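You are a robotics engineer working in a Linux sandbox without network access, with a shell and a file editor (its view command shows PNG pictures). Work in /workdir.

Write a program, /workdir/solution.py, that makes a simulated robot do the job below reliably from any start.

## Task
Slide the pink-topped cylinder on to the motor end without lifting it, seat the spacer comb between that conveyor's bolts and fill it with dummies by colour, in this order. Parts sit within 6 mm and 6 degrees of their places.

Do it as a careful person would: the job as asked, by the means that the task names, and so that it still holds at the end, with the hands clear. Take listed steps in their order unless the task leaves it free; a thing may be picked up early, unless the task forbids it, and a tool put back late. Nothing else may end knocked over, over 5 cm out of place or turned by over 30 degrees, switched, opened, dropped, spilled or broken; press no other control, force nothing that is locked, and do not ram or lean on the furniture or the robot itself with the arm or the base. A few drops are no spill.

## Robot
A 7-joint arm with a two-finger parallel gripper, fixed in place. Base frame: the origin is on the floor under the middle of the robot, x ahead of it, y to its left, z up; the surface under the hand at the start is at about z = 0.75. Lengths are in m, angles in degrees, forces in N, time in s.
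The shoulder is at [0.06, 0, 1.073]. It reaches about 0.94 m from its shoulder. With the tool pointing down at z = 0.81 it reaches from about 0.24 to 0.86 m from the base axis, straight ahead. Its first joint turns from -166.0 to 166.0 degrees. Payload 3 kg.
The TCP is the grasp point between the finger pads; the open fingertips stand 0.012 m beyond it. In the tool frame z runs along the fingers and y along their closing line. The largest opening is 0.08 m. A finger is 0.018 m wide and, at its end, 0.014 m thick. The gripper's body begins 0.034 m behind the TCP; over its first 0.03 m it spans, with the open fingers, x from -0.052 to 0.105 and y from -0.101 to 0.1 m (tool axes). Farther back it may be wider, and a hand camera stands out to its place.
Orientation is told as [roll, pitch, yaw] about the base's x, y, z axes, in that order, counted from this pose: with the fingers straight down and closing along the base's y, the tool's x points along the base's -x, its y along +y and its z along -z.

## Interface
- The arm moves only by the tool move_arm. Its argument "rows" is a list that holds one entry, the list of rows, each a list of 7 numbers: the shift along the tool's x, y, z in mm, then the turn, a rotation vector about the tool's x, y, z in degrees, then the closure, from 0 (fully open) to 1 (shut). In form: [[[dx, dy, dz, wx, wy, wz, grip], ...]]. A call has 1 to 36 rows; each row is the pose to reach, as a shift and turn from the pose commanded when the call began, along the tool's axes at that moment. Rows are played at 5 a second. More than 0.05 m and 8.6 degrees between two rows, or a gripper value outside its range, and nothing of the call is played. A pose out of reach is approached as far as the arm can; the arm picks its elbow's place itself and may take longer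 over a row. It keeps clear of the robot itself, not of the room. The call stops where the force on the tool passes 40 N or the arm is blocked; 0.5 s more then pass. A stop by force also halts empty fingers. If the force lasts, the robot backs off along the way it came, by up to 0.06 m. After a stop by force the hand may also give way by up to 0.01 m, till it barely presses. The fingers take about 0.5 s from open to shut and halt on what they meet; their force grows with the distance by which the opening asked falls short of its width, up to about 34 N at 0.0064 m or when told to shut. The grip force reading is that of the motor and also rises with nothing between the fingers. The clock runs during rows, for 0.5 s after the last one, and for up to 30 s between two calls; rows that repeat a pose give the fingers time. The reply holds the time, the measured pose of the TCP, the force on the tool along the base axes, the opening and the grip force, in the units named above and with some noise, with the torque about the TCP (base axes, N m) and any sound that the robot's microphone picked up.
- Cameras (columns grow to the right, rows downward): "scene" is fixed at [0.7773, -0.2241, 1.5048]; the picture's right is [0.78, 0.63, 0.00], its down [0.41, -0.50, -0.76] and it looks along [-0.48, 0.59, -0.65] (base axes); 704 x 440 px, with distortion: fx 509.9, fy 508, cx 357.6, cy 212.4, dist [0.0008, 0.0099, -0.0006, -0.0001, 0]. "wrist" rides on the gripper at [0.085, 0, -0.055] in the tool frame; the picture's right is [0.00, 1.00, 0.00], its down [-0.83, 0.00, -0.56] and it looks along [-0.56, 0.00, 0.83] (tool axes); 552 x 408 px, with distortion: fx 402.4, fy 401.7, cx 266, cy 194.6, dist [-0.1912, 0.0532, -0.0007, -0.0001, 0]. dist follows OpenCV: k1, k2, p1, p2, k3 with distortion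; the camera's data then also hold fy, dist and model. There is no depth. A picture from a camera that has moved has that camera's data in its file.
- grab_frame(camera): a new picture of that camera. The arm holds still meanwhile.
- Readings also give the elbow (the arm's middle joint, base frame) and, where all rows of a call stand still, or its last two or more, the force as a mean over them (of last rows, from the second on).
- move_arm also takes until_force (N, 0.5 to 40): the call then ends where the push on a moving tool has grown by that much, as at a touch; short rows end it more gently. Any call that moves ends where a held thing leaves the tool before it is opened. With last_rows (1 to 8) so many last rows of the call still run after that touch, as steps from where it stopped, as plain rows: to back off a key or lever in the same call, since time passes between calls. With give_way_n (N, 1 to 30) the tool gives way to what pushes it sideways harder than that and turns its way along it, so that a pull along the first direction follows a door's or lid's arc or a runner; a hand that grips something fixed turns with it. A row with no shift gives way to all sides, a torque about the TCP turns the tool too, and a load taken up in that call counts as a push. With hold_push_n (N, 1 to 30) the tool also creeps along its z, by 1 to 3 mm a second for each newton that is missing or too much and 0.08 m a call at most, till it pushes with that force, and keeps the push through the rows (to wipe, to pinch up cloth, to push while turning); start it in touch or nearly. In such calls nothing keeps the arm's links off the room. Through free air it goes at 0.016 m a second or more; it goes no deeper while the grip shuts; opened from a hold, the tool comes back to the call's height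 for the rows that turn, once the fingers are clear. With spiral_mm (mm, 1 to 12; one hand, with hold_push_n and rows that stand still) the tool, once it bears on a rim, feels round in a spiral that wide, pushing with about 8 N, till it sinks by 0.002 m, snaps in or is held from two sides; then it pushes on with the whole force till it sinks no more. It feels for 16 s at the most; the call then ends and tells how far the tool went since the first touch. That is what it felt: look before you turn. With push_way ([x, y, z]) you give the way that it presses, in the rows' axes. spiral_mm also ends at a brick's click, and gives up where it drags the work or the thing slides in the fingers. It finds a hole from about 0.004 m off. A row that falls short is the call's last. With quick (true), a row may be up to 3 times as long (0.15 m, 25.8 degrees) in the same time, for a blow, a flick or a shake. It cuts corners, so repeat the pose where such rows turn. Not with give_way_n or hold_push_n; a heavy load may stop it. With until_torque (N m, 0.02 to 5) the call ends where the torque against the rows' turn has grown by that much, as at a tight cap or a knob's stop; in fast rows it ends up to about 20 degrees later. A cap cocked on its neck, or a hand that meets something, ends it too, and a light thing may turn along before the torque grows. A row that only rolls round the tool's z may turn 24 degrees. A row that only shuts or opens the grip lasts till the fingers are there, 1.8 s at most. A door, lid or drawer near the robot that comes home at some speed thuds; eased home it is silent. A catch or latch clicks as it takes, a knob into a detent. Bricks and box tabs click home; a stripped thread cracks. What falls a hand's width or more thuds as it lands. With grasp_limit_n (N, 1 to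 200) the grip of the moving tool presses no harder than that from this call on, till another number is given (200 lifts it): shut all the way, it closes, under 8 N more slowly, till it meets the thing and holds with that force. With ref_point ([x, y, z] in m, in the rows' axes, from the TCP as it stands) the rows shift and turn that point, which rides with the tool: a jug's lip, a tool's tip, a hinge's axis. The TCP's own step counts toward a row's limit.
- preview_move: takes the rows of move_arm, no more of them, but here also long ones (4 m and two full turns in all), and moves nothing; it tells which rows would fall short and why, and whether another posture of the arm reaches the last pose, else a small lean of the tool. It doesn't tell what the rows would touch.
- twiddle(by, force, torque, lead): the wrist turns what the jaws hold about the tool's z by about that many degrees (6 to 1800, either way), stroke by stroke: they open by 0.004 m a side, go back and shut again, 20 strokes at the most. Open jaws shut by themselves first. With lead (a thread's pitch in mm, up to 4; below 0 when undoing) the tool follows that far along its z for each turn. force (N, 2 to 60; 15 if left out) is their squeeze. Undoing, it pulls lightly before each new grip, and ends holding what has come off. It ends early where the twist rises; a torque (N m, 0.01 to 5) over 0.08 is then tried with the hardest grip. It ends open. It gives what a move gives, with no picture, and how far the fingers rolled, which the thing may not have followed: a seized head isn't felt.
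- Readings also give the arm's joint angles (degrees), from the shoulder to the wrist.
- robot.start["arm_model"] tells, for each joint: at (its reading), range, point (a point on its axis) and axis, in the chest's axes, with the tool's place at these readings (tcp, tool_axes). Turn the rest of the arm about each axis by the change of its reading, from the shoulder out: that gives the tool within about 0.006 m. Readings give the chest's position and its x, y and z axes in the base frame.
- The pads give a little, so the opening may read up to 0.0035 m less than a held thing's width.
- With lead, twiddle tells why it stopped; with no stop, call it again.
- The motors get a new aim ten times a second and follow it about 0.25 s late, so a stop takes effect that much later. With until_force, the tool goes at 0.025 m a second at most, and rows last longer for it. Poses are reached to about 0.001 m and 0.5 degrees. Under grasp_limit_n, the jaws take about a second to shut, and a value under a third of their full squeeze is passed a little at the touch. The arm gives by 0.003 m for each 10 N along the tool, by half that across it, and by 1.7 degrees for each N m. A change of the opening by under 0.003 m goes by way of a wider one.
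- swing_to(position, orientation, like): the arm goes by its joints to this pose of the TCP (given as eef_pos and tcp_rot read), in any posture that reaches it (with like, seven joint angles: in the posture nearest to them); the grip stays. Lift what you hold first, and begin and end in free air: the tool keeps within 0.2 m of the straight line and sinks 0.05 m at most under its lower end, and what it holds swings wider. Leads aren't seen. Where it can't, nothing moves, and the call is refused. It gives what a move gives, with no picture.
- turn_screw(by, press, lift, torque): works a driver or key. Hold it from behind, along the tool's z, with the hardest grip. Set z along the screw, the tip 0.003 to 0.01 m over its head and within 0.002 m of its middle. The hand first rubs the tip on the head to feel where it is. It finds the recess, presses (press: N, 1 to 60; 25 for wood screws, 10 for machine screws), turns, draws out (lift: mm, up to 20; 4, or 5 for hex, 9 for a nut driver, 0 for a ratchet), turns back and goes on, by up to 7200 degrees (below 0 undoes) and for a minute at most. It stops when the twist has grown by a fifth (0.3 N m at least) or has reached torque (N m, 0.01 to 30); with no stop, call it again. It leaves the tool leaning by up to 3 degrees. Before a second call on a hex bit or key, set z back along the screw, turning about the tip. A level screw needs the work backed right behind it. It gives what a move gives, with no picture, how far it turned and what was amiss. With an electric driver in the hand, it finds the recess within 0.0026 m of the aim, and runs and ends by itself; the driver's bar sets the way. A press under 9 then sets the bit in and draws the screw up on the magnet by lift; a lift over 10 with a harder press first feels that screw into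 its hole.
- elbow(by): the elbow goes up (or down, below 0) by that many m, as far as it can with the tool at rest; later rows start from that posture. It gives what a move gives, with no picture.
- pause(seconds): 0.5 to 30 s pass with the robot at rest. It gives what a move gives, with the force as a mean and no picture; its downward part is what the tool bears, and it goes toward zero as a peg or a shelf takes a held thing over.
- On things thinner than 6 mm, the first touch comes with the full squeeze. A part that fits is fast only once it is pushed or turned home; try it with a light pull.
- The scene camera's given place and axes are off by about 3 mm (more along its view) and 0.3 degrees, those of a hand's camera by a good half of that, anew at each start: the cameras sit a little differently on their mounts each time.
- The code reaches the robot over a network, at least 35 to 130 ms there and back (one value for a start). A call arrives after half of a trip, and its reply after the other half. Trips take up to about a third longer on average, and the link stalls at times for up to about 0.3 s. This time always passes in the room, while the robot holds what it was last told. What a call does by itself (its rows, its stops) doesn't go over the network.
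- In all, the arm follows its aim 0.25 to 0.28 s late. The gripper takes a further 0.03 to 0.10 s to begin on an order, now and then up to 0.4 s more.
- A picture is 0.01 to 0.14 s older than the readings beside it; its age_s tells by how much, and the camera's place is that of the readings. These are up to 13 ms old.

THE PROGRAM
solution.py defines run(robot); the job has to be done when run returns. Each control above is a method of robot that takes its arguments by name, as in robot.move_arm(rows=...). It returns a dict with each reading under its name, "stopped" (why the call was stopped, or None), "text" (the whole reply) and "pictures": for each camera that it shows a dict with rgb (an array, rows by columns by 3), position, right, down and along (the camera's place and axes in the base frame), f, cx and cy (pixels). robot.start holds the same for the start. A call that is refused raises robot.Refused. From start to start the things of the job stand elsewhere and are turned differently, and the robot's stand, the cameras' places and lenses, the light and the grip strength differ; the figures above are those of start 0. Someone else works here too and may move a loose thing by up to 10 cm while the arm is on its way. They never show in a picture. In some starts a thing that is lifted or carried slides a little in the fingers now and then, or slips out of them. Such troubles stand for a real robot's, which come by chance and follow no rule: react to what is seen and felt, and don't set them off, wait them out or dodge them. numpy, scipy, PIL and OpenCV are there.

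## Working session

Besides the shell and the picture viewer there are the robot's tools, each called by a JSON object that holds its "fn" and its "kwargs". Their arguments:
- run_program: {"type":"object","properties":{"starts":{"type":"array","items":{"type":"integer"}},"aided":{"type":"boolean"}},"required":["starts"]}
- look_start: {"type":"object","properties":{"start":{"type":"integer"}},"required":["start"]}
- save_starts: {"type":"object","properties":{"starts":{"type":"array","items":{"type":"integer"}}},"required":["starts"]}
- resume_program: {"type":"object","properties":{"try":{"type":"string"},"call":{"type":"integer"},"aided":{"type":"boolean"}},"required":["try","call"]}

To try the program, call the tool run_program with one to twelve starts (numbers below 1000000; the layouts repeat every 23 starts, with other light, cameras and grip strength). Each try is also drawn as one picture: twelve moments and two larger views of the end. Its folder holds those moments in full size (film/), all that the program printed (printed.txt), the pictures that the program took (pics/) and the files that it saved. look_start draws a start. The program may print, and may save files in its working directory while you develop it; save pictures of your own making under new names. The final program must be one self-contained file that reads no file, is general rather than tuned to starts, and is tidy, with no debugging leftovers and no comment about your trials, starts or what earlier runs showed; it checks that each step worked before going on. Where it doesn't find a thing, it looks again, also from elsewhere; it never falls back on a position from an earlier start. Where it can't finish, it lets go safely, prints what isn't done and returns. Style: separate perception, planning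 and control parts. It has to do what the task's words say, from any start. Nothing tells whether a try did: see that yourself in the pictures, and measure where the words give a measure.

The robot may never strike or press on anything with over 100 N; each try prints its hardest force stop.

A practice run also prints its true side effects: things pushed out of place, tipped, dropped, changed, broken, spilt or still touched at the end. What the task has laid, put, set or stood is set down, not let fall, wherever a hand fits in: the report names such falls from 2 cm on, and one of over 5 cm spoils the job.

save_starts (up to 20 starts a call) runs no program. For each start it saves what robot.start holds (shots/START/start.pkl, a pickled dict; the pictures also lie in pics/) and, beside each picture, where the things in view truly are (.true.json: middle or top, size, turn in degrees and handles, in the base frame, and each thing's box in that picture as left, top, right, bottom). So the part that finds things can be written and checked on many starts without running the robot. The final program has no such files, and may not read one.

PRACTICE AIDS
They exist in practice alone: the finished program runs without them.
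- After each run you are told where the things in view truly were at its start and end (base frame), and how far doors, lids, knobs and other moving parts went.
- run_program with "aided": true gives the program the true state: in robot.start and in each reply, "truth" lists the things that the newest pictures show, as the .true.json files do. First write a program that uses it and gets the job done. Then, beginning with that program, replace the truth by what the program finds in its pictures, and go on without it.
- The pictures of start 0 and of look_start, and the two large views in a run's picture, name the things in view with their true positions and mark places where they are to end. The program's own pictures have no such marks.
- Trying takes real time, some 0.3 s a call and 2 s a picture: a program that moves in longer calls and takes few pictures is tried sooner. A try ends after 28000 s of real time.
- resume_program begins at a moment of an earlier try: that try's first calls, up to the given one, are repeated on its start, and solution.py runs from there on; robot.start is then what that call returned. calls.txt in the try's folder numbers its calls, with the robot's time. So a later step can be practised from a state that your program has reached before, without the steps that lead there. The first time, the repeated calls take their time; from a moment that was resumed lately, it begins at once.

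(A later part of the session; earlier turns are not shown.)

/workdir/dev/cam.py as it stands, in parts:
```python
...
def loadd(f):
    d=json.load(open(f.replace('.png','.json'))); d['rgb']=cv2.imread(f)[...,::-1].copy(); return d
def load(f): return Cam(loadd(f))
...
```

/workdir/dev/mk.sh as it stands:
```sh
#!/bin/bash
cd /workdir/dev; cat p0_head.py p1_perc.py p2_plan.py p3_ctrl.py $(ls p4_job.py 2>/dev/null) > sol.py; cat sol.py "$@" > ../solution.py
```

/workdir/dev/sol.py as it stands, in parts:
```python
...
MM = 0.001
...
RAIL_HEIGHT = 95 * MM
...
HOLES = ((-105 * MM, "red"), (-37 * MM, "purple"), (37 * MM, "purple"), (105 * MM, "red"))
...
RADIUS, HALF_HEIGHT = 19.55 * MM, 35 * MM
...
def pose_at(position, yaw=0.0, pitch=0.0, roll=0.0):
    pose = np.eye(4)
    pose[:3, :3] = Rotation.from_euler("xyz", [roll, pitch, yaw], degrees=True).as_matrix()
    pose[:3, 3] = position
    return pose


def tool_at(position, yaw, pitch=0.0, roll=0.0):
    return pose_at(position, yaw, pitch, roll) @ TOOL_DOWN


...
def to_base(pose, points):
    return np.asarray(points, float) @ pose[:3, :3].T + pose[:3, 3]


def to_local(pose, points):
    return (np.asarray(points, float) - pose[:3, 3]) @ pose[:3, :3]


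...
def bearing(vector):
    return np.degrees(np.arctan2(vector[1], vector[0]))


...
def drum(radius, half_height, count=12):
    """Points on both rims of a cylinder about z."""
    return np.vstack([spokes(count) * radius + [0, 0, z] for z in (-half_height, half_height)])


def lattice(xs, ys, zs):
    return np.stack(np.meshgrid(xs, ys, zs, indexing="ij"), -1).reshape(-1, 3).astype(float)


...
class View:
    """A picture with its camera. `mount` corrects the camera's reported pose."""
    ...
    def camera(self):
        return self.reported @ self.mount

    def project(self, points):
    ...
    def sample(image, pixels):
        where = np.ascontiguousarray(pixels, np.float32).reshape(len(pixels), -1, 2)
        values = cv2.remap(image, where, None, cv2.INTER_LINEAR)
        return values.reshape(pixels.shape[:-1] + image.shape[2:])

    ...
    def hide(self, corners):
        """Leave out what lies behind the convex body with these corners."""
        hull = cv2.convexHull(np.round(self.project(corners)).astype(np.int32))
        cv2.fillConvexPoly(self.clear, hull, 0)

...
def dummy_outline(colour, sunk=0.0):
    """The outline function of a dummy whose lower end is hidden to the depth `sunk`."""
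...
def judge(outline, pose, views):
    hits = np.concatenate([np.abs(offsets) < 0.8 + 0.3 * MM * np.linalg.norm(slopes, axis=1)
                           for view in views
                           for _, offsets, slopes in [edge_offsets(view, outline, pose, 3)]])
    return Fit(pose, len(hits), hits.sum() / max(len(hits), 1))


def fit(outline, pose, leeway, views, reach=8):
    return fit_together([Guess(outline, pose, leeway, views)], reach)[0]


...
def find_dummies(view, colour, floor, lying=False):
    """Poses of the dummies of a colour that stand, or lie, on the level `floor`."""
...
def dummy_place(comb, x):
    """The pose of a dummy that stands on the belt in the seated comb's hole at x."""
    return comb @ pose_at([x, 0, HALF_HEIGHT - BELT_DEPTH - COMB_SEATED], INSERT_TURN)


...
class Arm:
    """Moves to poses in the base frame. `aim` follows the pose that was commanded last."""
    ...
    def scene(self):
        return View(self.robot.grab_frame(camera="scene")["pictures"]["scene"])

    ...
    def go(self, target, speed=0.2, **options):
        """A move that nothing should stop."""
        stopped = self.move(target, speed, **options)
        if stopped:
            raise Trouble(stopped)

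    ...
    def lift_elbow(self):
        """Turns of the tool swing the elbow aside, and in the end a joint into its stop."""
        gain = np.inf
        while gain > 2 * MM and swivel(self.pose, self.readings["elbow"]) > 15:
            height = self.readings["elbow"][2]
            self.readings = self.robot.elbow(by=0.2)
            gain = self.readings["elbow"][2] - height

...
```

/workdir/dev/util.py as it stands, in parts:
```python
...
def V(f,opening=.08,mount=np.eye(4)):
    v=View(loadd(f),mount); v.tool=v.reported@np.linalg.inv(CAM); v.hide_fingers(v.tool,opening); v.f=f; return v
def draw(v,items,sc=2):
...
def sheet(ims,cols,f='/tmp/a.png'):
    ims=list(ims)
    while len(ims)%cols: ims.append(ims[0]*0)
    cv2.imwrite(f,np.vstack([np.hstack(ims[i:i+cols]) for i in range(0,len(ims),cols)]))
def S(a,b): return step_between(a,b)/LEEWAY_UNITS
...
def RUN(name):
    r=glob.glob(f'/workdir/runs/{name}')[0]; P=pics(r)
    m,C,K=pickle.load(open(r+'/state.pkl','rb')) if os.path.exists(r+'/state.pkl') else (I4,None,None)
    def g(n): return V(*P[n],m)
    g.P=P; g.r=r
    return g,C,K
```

```bash
cd /workdir/dev; cat > t12.py <<'E'
from util import *
import time
m,C,K=pickle.load(open('/workdir/runs/016_start16/state.pkl','rb'))
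ims=[]
for r,w in (('018',0),('022',0),('026',.07)):
    f=sorted(glob.glob(f'/workdir/runs/{r}_start16/pics/*wrist.png'))[-1]
    v=V(f,w,m); t=time.time()
    L=find_dummies(v,'purple',C[2,3]-RAIL_HEIGHT,True); print(time.time()-t,[(p[:3,3]*1000,round(bearing(p[:2,2])),judge(dummy_outline('purple'),p,[v])[1:]) for p in L], len(find_dummies(v,'purple',C[2,3]-RAIL_HEIGHT)),len(find_dummies(v,'red',C[2,3]-RAIL_HEIGHT,True)))
    ims.append(draw(v,[(dummy_outline('purple'),p) for p in L],1))
sheet(ims,3); print(C)
E
python t12.py; python - <<'E'
import json,glob
for f in glob.glob('/workdir/shots/16/pics/*.true.json'):
    for t in json.load(open(f))['things']: print(t['name'],t.get('centre'),t.get('size'),t.get('foot_top_z'))
E
```

```text
0.14762330055236816 [(array([563.15, 324.86, 770.31]), 146, (130, np.float64(0.7615384615384615)))] 0 0
0.02177119255065918 [] 1 0
0.16669774055480957 [(array([491.89, 225.1 , 770.23]), 98, (130, np.float64(1.0)))] 1 0
[[ 0.71  0.71  0.    0.58]
 [-0.71  0.71 -0.    0.55]
 [-0.   -0.    1.    0.85]
 [ 0.    0.    0.    1.  ]]
pink-topped cylinder [0.432, 0.699, 0.864] [0.04, 0.04, 0.07] [0.829, 0.899]
spacer comb [0.375, 0.547, 0.771] [0.292, 0.081, 0.043] [0.75, 0.793]
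red dummy [0.4, 0.386, 0.785] [0.04, 0.04, 0.07] [0.75, 0.82]
purple dummy [0.586, 0.14, 0.785] [0.04, 0.04, 0.07] [0.75, 0.82]
purple dummy [0.577, 0.343, 0.785] [0.04, 0.04, 0.07] [0.75, 0.82]
red dummy [0.535, 0.212, 0.785] [0.04, 0.04, 0.07] [0.75, 0.82]
pink-topped cylinder [0.432, 0.699, 0.864] [0.04, 0.04, 0.07] [0.829, 0.899]
spacer comb [0.375, 0.547, 0.771] [0.292, 0.081, 0.043] [0.75, 0.793]
red dummy [0.4, 0.386, 0.785] [0.04, 0.04, 0.07] [0.75, 0.82]
purple dummy [0.586, 0.14, 0.785] [0.04, 0.04, 0.07] [0.75, 0.82]
purple dummy [0.577, 0.343, 0.785] [0.04, 0.04, 0.07] [0.75, 0.82]
red dummy [0.535, 0.212, 0.785] [0.04, 0.04, 0.07] [0.75, 0.82]
```

View /tmp/a.png

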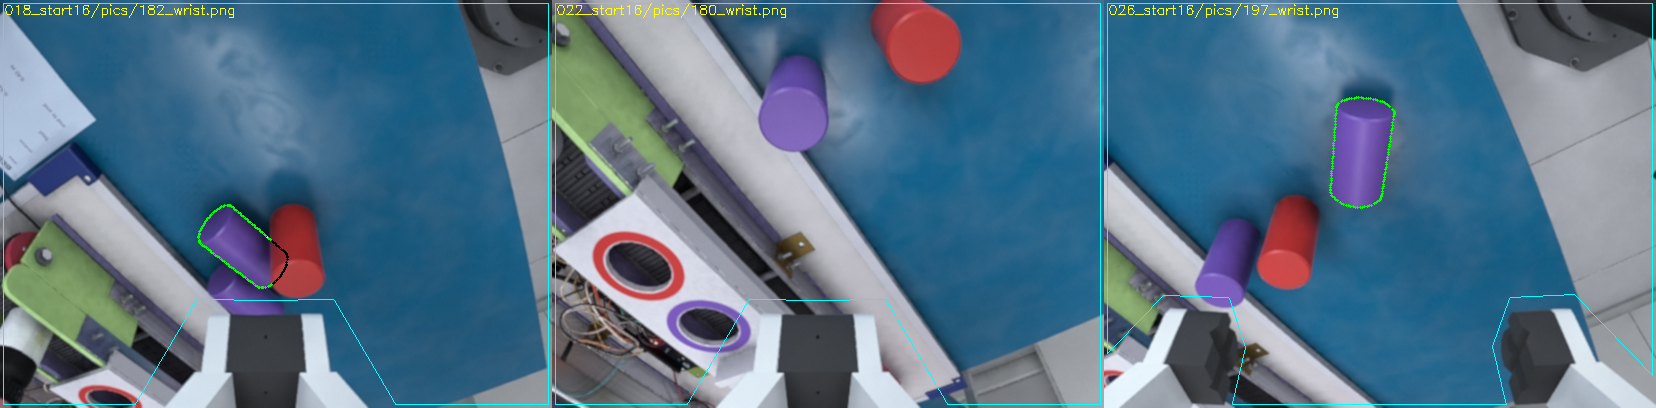

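```bash
cd /workdir/dev; cat > t12.py <<'E'
from util import *
g,C,K=RUN('016_start16')
print(sorted(g.P)[:16])
def ortho(v,z,x0=-330,x1=560,y0=-460,y1=110,s=0.92):
    xs=np.arange(x1,x0,-1/s); ys=np.arange(y0,y1,1/s)
    P=to_base(C,lattice(xs,ys,[z])*MM).reshape(len(xs),len(ys),3).transpose(1,0,2)
    im=(v.sample(v.rgb,v.project(P))*v.sample(v.clear,v.project(P))[...,None])[...,::-1].astype(np.uint8).copy()
    for x in range(-300,x1,100): cv2.line(im,(int((x1-x)*s),0),(int((x1-x)*s),12),(0,255,255)); cv2.putText(im,str(x),(int((x1-x)*s),24),0,.4,(0,255,255))
    for y in range(-450,y1,50):
        for x in range(0,im.shape[1],46): cv2.line(im,(x,int((y-y0)*s)),(x+4,int((y-y0)*s)),(0,255,255))
        cv2.putText(im,str(y),(14,int((y-y0)*s)),0,.4,(0,255,255))
    cv2.putText(im,str(np.round(to_local(C,v.camera[:3,3])/MM))+f' z {z}',(300,45),0,.45,(0,255,255))
    return im
ns=sorted(g.P)
sheet([ortho(g(ns[2]),-95),ortho(g(151),-95),ortho(g(ns[4]),-95),ortho(g(ns[2]),0)],2)
E
python t12.py
```

```text
[1, 2, 4, 6, 8, 10, 12, 14, 16, 18, 20, 22, 24, 26, 30, 33]
```

View /tmp/a.png

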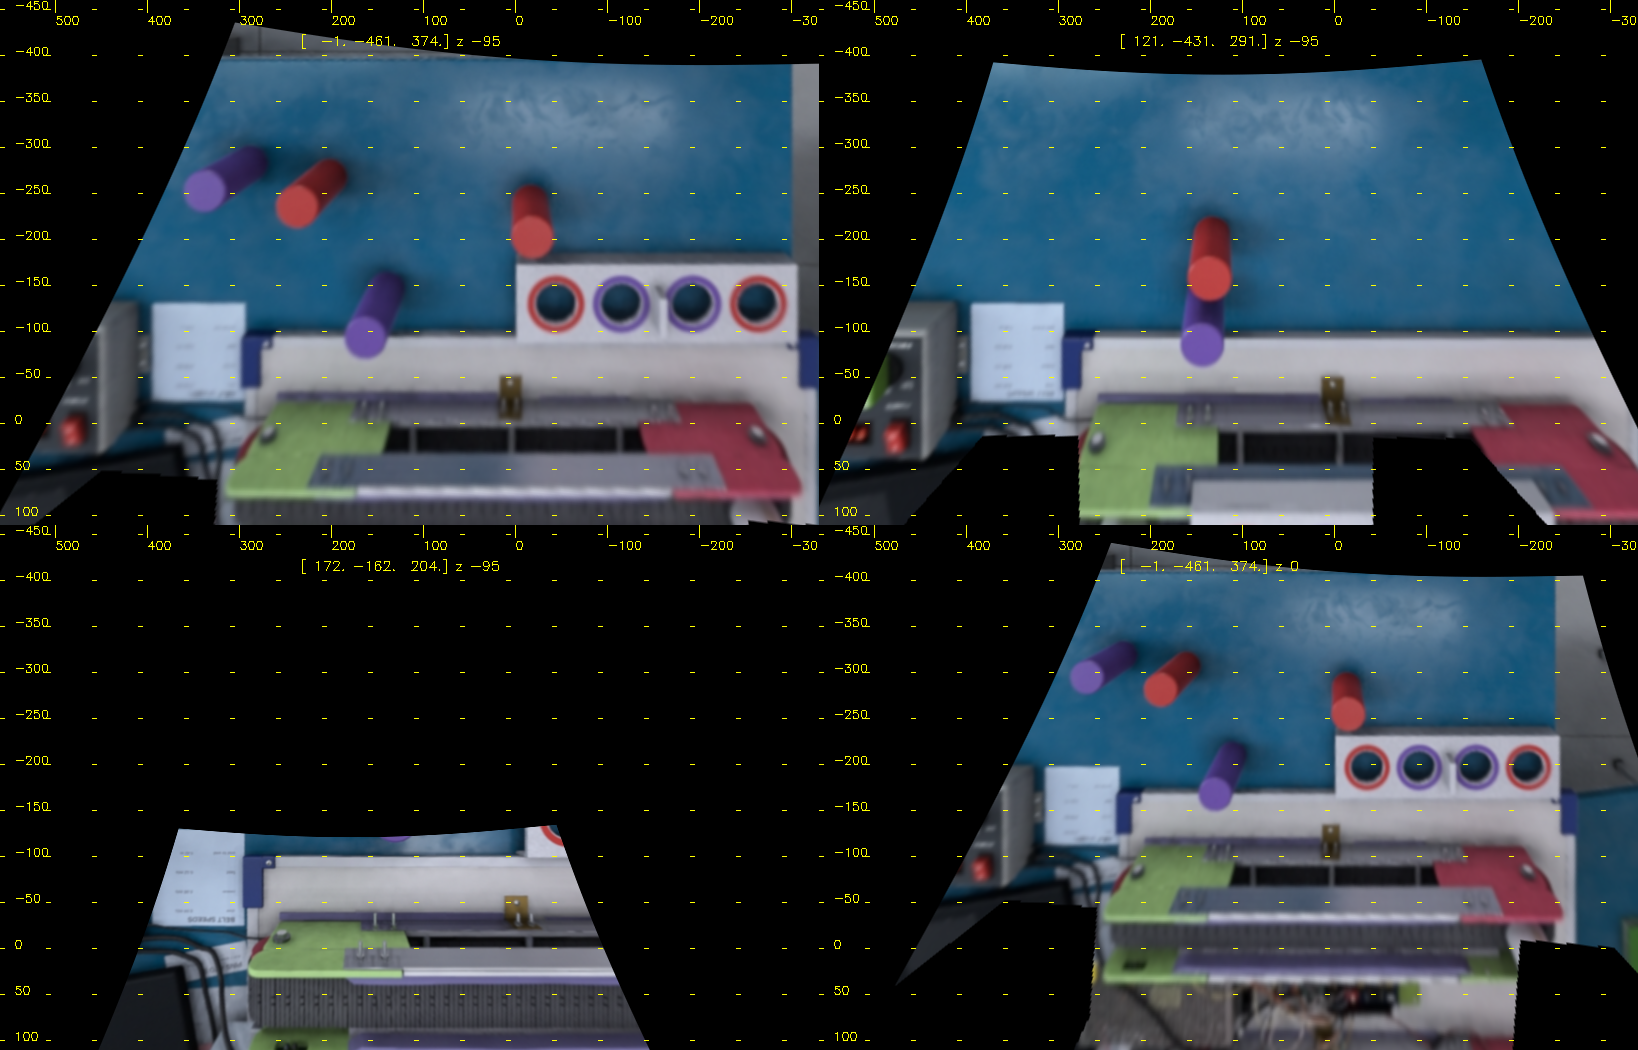

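```bash
cd /workdir/dev; cat > x_probe.py <<'E'

def run(robot):
    import pickle
    arm=Arm(robot); out=[]
    eye=arm.scene().camera[:3,3]; b=bearing(eye-[.55,.12,0])
    for y,p in ((b+180,35),(b+90,0),(b,-35),(135,48),(135,-42)):
        arm.go(tool_at([.55,.12,1.08],y,p)); arm.lift_elbow(); v=arm.scene(); out.append((arm.pose,arm.opening))
        print(arm.readings['tcp_rot'],arm.readings['joint angles'],file=open('log.txt','a'))
    pickle.dump(out,open('poses.pkl','wb'))
E
./mk.sh x_probe.py
```

```text
(no output)
```

{"fn": "resume_program", "kwargs": {"try": "016_start16", "call": 1}}

```text
start 16: the program ran to its end; ended at 33 s after 13 calls; force stops 0; side effects: none; picture: runs/027_start16/film.png
truly, at the start (base frame, m): pink-topped cylinder middle [0.432, 0.699, 0.864], turned -45.0 degrees; spacer comb middle [0.375, 0.547, 0.771], turned -45.0 degrees; red dummy middle [0.4, 0.386, 0.785], turned -131.0 degrees; purple dummy middle [0.586, 0.14, 0.785], turned 143.0 degrees; purple dummy middle [0.577, 0.343, 0.785], turned 153.0 degrees; red dummy middle [0.535, 0.212, 0.785], turned -173.0 degrees
truly, at the end (base frame, m): pink-topped cylinder middle [0.432, 0.699, 0.864], turned -45.0 degrees; spacer comb middle [0.375, 0.547, 0.771], turned -45.0 degrees; red dummy middle [0.4, 0.386, 0.785], turned -131.0 degrees; purple dummy middle [0.586, 0.14, 0.785], turned 143.0 degrees; purple dummy middle [0.577, 0.343, 0.785], turned 153.0 degrees; red dummy middle [0.535, 0.212, 0.785], turned -173.0 degrees; front belt selector middle [0.826, 0.158, 0.802], turned to 0.0 degrees (shut -45.0, open 45.0); speed table note middle [0.771, 0.246, 0.751], its own corners [[0.698, 0.244, 0.75], [0.769, 0.174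, 0.75], [0.843, 0.248, 0.75], [0.773, 0.319, 0.75]], 100% lying open; front drive wheel middle [0.747, 0.371, 0.801], turned to 0.0 degrees (shut 0.0, open 360.0); rear belt selector middle [0.873, 0.112, 0.802], turned to 0.0 degrees (shut -45.0, open 45.0); power switch middle [0.862, 0.212, 0.796], turned to 11.0 degrees (shut -11.0, open 11.0)
truly, parts that move: front belt selector turns from -45 (shut) to 45 (open) degrees: 0 at the start, 0 to 0 on the way, 0 at the end; front drive wheel turns from 0 (shut) to 360 (open) degrees: 0 at the start, 0 to 0 on the way, 0 at the end; rear belt selector turns from -45 (shut) to 45 (open) degrees: 0 at the start, 0 to 0 on the way, 0 at the end; power switch turns from -11 (shut) to 11 (open) degrees: 11 at the start, 11 to 11 on the way, 11 at the end
```

```bash
cd /workdir/dev; cat ../runs/027_start16/log.txt; cat > t12.py <<'E'
from util import *
r='/workdir/runs/027_start16'; P=pickle.load(open(r+'/poses.pkl','rb'))
fs=sorted(glob.glob(r+'/pics/*scene.png'))[-len(P):]
B=[((-32,32),(-101,101),(-34,-100)),((32,105),(-25,25),(-34,-90)),((-10,10),(40,66),(12,-34))]
ims=[]
for f,(T,w) in zip(fs,P):
    v=View(loadd(f)); s=2.6; c=v.project(to_base(T,[0,0,-.06])); M=np.array([[s,0,275-s*c[0]],[0,s,230-s*c[1]]])
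    im=cv2.warpAffine(cv2.imread(f),M,(550,460),flags=cv2.INTER_CUBIC)
    for b in B:
        Q=lattice(*b); q=v.project(to_base(T,Q*MM))@M[:,:2].T+M[:,2]
        for i in range(8):
            for j in range(i):
                if (Q[i]!=Q[j]).sum()==1: cv2.line(im,tuple(q[i].round().astype(int).tolist()),tuple(q[j].round().astype(int).tolist()),(0,255,255),1)
    ims.append(im)
sheet(ims,3)
E
python t12.py
```

```text
[0.2, 35.2, -55.3] [23.6, 3.0, -21.4, 114.5, 30.4, 84.4, 48.5]
[0.1, 0.2, -145.7] [41.3, -8.8, -26.5, 126.3, -4.5, 61.4, -197.1]
[0.3, -34.9, 124.5] [32.1, 3.2, -29.8, 114.2, 30.4, 84.8, -131.3]
[0.0, 47.9, 135.2] [35.1, -12.8, -9.6, 138.7, -62.5, 54.7, -70.8]
[0.3, -42.1, 134.7] [31.9, 10.9, -32.4, 106.3, 33.3, 97.6, -142.0]
```

View /tmp/a.png

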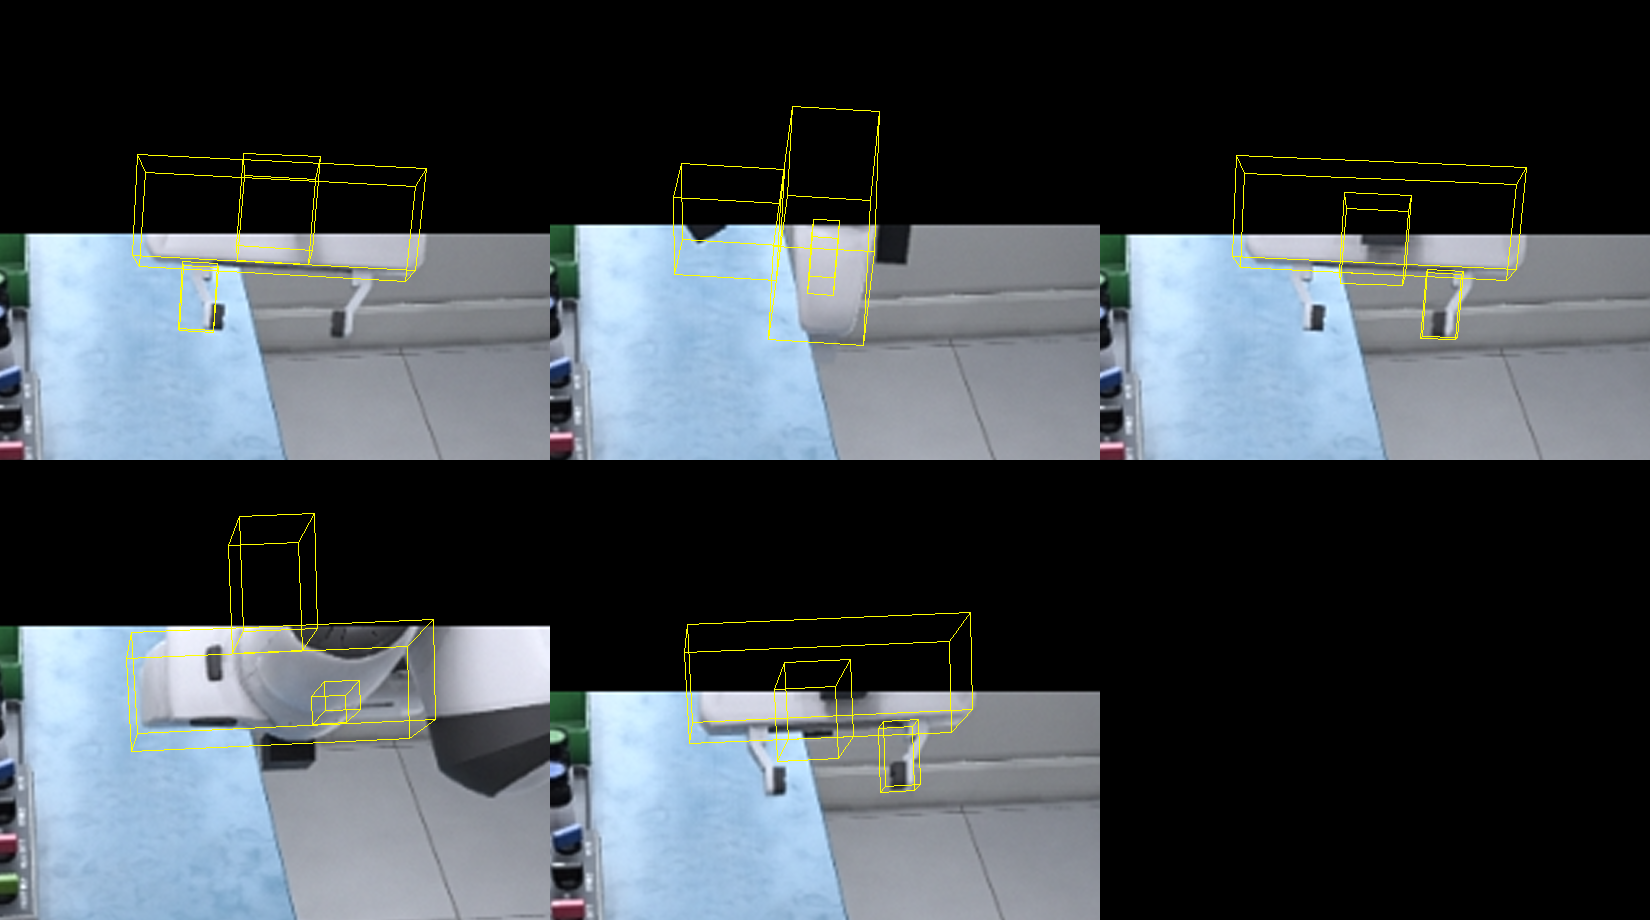

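```bash
cd /workdir/dev; cat > t12.py <<'E'
from util import *
ims=[]
for name in ('016_start8','016_start13','016_start22','015_start3','015_start5'):
    g,C,K=RUN(name); L=open(g.r+'/log.txt').read().split('\n'); n=0; k=0; want=False; out=[]; fl=[]
    for l in L:
        if l[:1].isdigit(): n=int(l.split()[0])
        w=l.split()
        if w[:1]==['hole']: want=True
        if w[:1]==['hold'] and want:
            want=False; v=g(n); x=HOLES[k][0]; k+=1
            v.hide(to_base(v.tool@pose_at([0,0,.016]),drum(RADIUS+2*MM,HALF_HEIGHT+2*MM)))
            r=fit(comb_outline,K,(2,2,.02,.01,.01,.2),[v],12); out.append(f'{r.seen} {r.support:.2f} {S(dummy_place(K,x),dummy_place(r.pose,x))[:2]}')
            if name=='016_start13' and k>1: ims.append(draw(v,[(comb_outline,r.pose)],1))
        if w[:1]==['filled']:
            v=g(n); rs=[fit(dummy_outline(c,.0424),dummy_place(K,x),(5,5,5,.01,.01,.01),[v]) for x,c in HOLES]
            fl.append(' '.join(f'{r.seen}/{r.support:.2f}/{np.linalg.norm(S(dummy_place(K,x),r.pose)[:3]):.1f}' for r,(x,c) in zip(rs,HOLES)))
            if name=='016_start13' and len(fl) in(2,3,6): ims.append(draw(v,[(dummy_outline(c,.0424),r.pose) for r,(x,c) in zip(rs,HOLES)],1))
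    print(name,*out,sep=' | '); print('   ',fl[1],'|',fl[2],'|',*fl[5:7])
sheet(ims,3)
E
python t12.py
```

```text
016_start8 | 148 1.00 [0.32 0.38] | 152 1.00 [0.21 0.27] | 162 1.00 [0.29 0.01] | 99 1.00 [ 0.18 -0.02]
    59/0.93/1.3 58/0.12/3.3 20/0.20/8.1 0/0.00/0.0 | 34/1.00/1.3 59/0.97/1.4 59/0.22/1.1 21/0.05/1.7 | 27/1.00/0.6 30/1.00/0.7 35/0.97/1.4 59/0.93/0.9 30/1.00/0.5 30/0.97/2.9 59/0.93/0.2 59/0.93/0.4
016_start13 | 149 1.00 [0.14 0.62] | 155 1.00 [0.19 0.81] | 164 1.00 [0.13 0.08] | 98 1.00 [0.06 0.31]
    34/0.97/1.3 59/0.97/0.7 59/0.24/1.9 21/0.05/0.0 | 23/1.00/1.0 38/1.00/2.4 58/0.07/3.4 59/0.03/7.3 | 25/1.00/1.0 33/1.00/0.5 34/0.97/1.5 58/0.93/0.6 32/1.00/1.1 30/0.97/2.5 59/0.93/2.0 59/0.93/0.8
016_start22 | 144 1.00 [0.1  0.53] | 148 1.00 [0.13 0.16] | 158 1.00 [-0.18  0.11] | 98 1.00 [-0.25 -0.08]
    59/0.95/2.7 59/0.14/1.5 21/0.14/1.1 0/0.00/0.0 | 33/1.00/2.9 59/0.95/0.7 59/0.29/1.5 21/0.05/0.9 | 25/1.00/0.3 28/1.00/0.8 35/0.97/0.8 59/0.93/1.8 27/1.00/0.4 32/0.91/3.5 59/0.93/1.1 59/0.93/1.2
015_start3 | 152 1.00 [0.61 0.28] | 155 1.00 [ 0.64 -0.18] | 168 1.00 [-0.03  0.06] | 99 1.00 [-0.06  0.01]
    31/0.97/2.5 59/0.95/0.9 59/0.27/2.5 27/0.11/5.3 | 31/1.00/0.3 29/0.97/0.3 59/0.92/0.6 58/0.03/0.3 |
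015_start5 | 151 1.00 [0.   0.36] | 152 1.00 [-0.17  0.3 ] | 167 1.00 [-0.19 -0.04] | 91 1.00 [-0.08 -0.05]
    32/0.97/1.3 59/0.93/0.3 59/0.27/1.7 22/0.05/0.1 | 30/1.00/0.3 27/1.00/0.6 59/0.92/1.1 59/0.03/8.1 |
```

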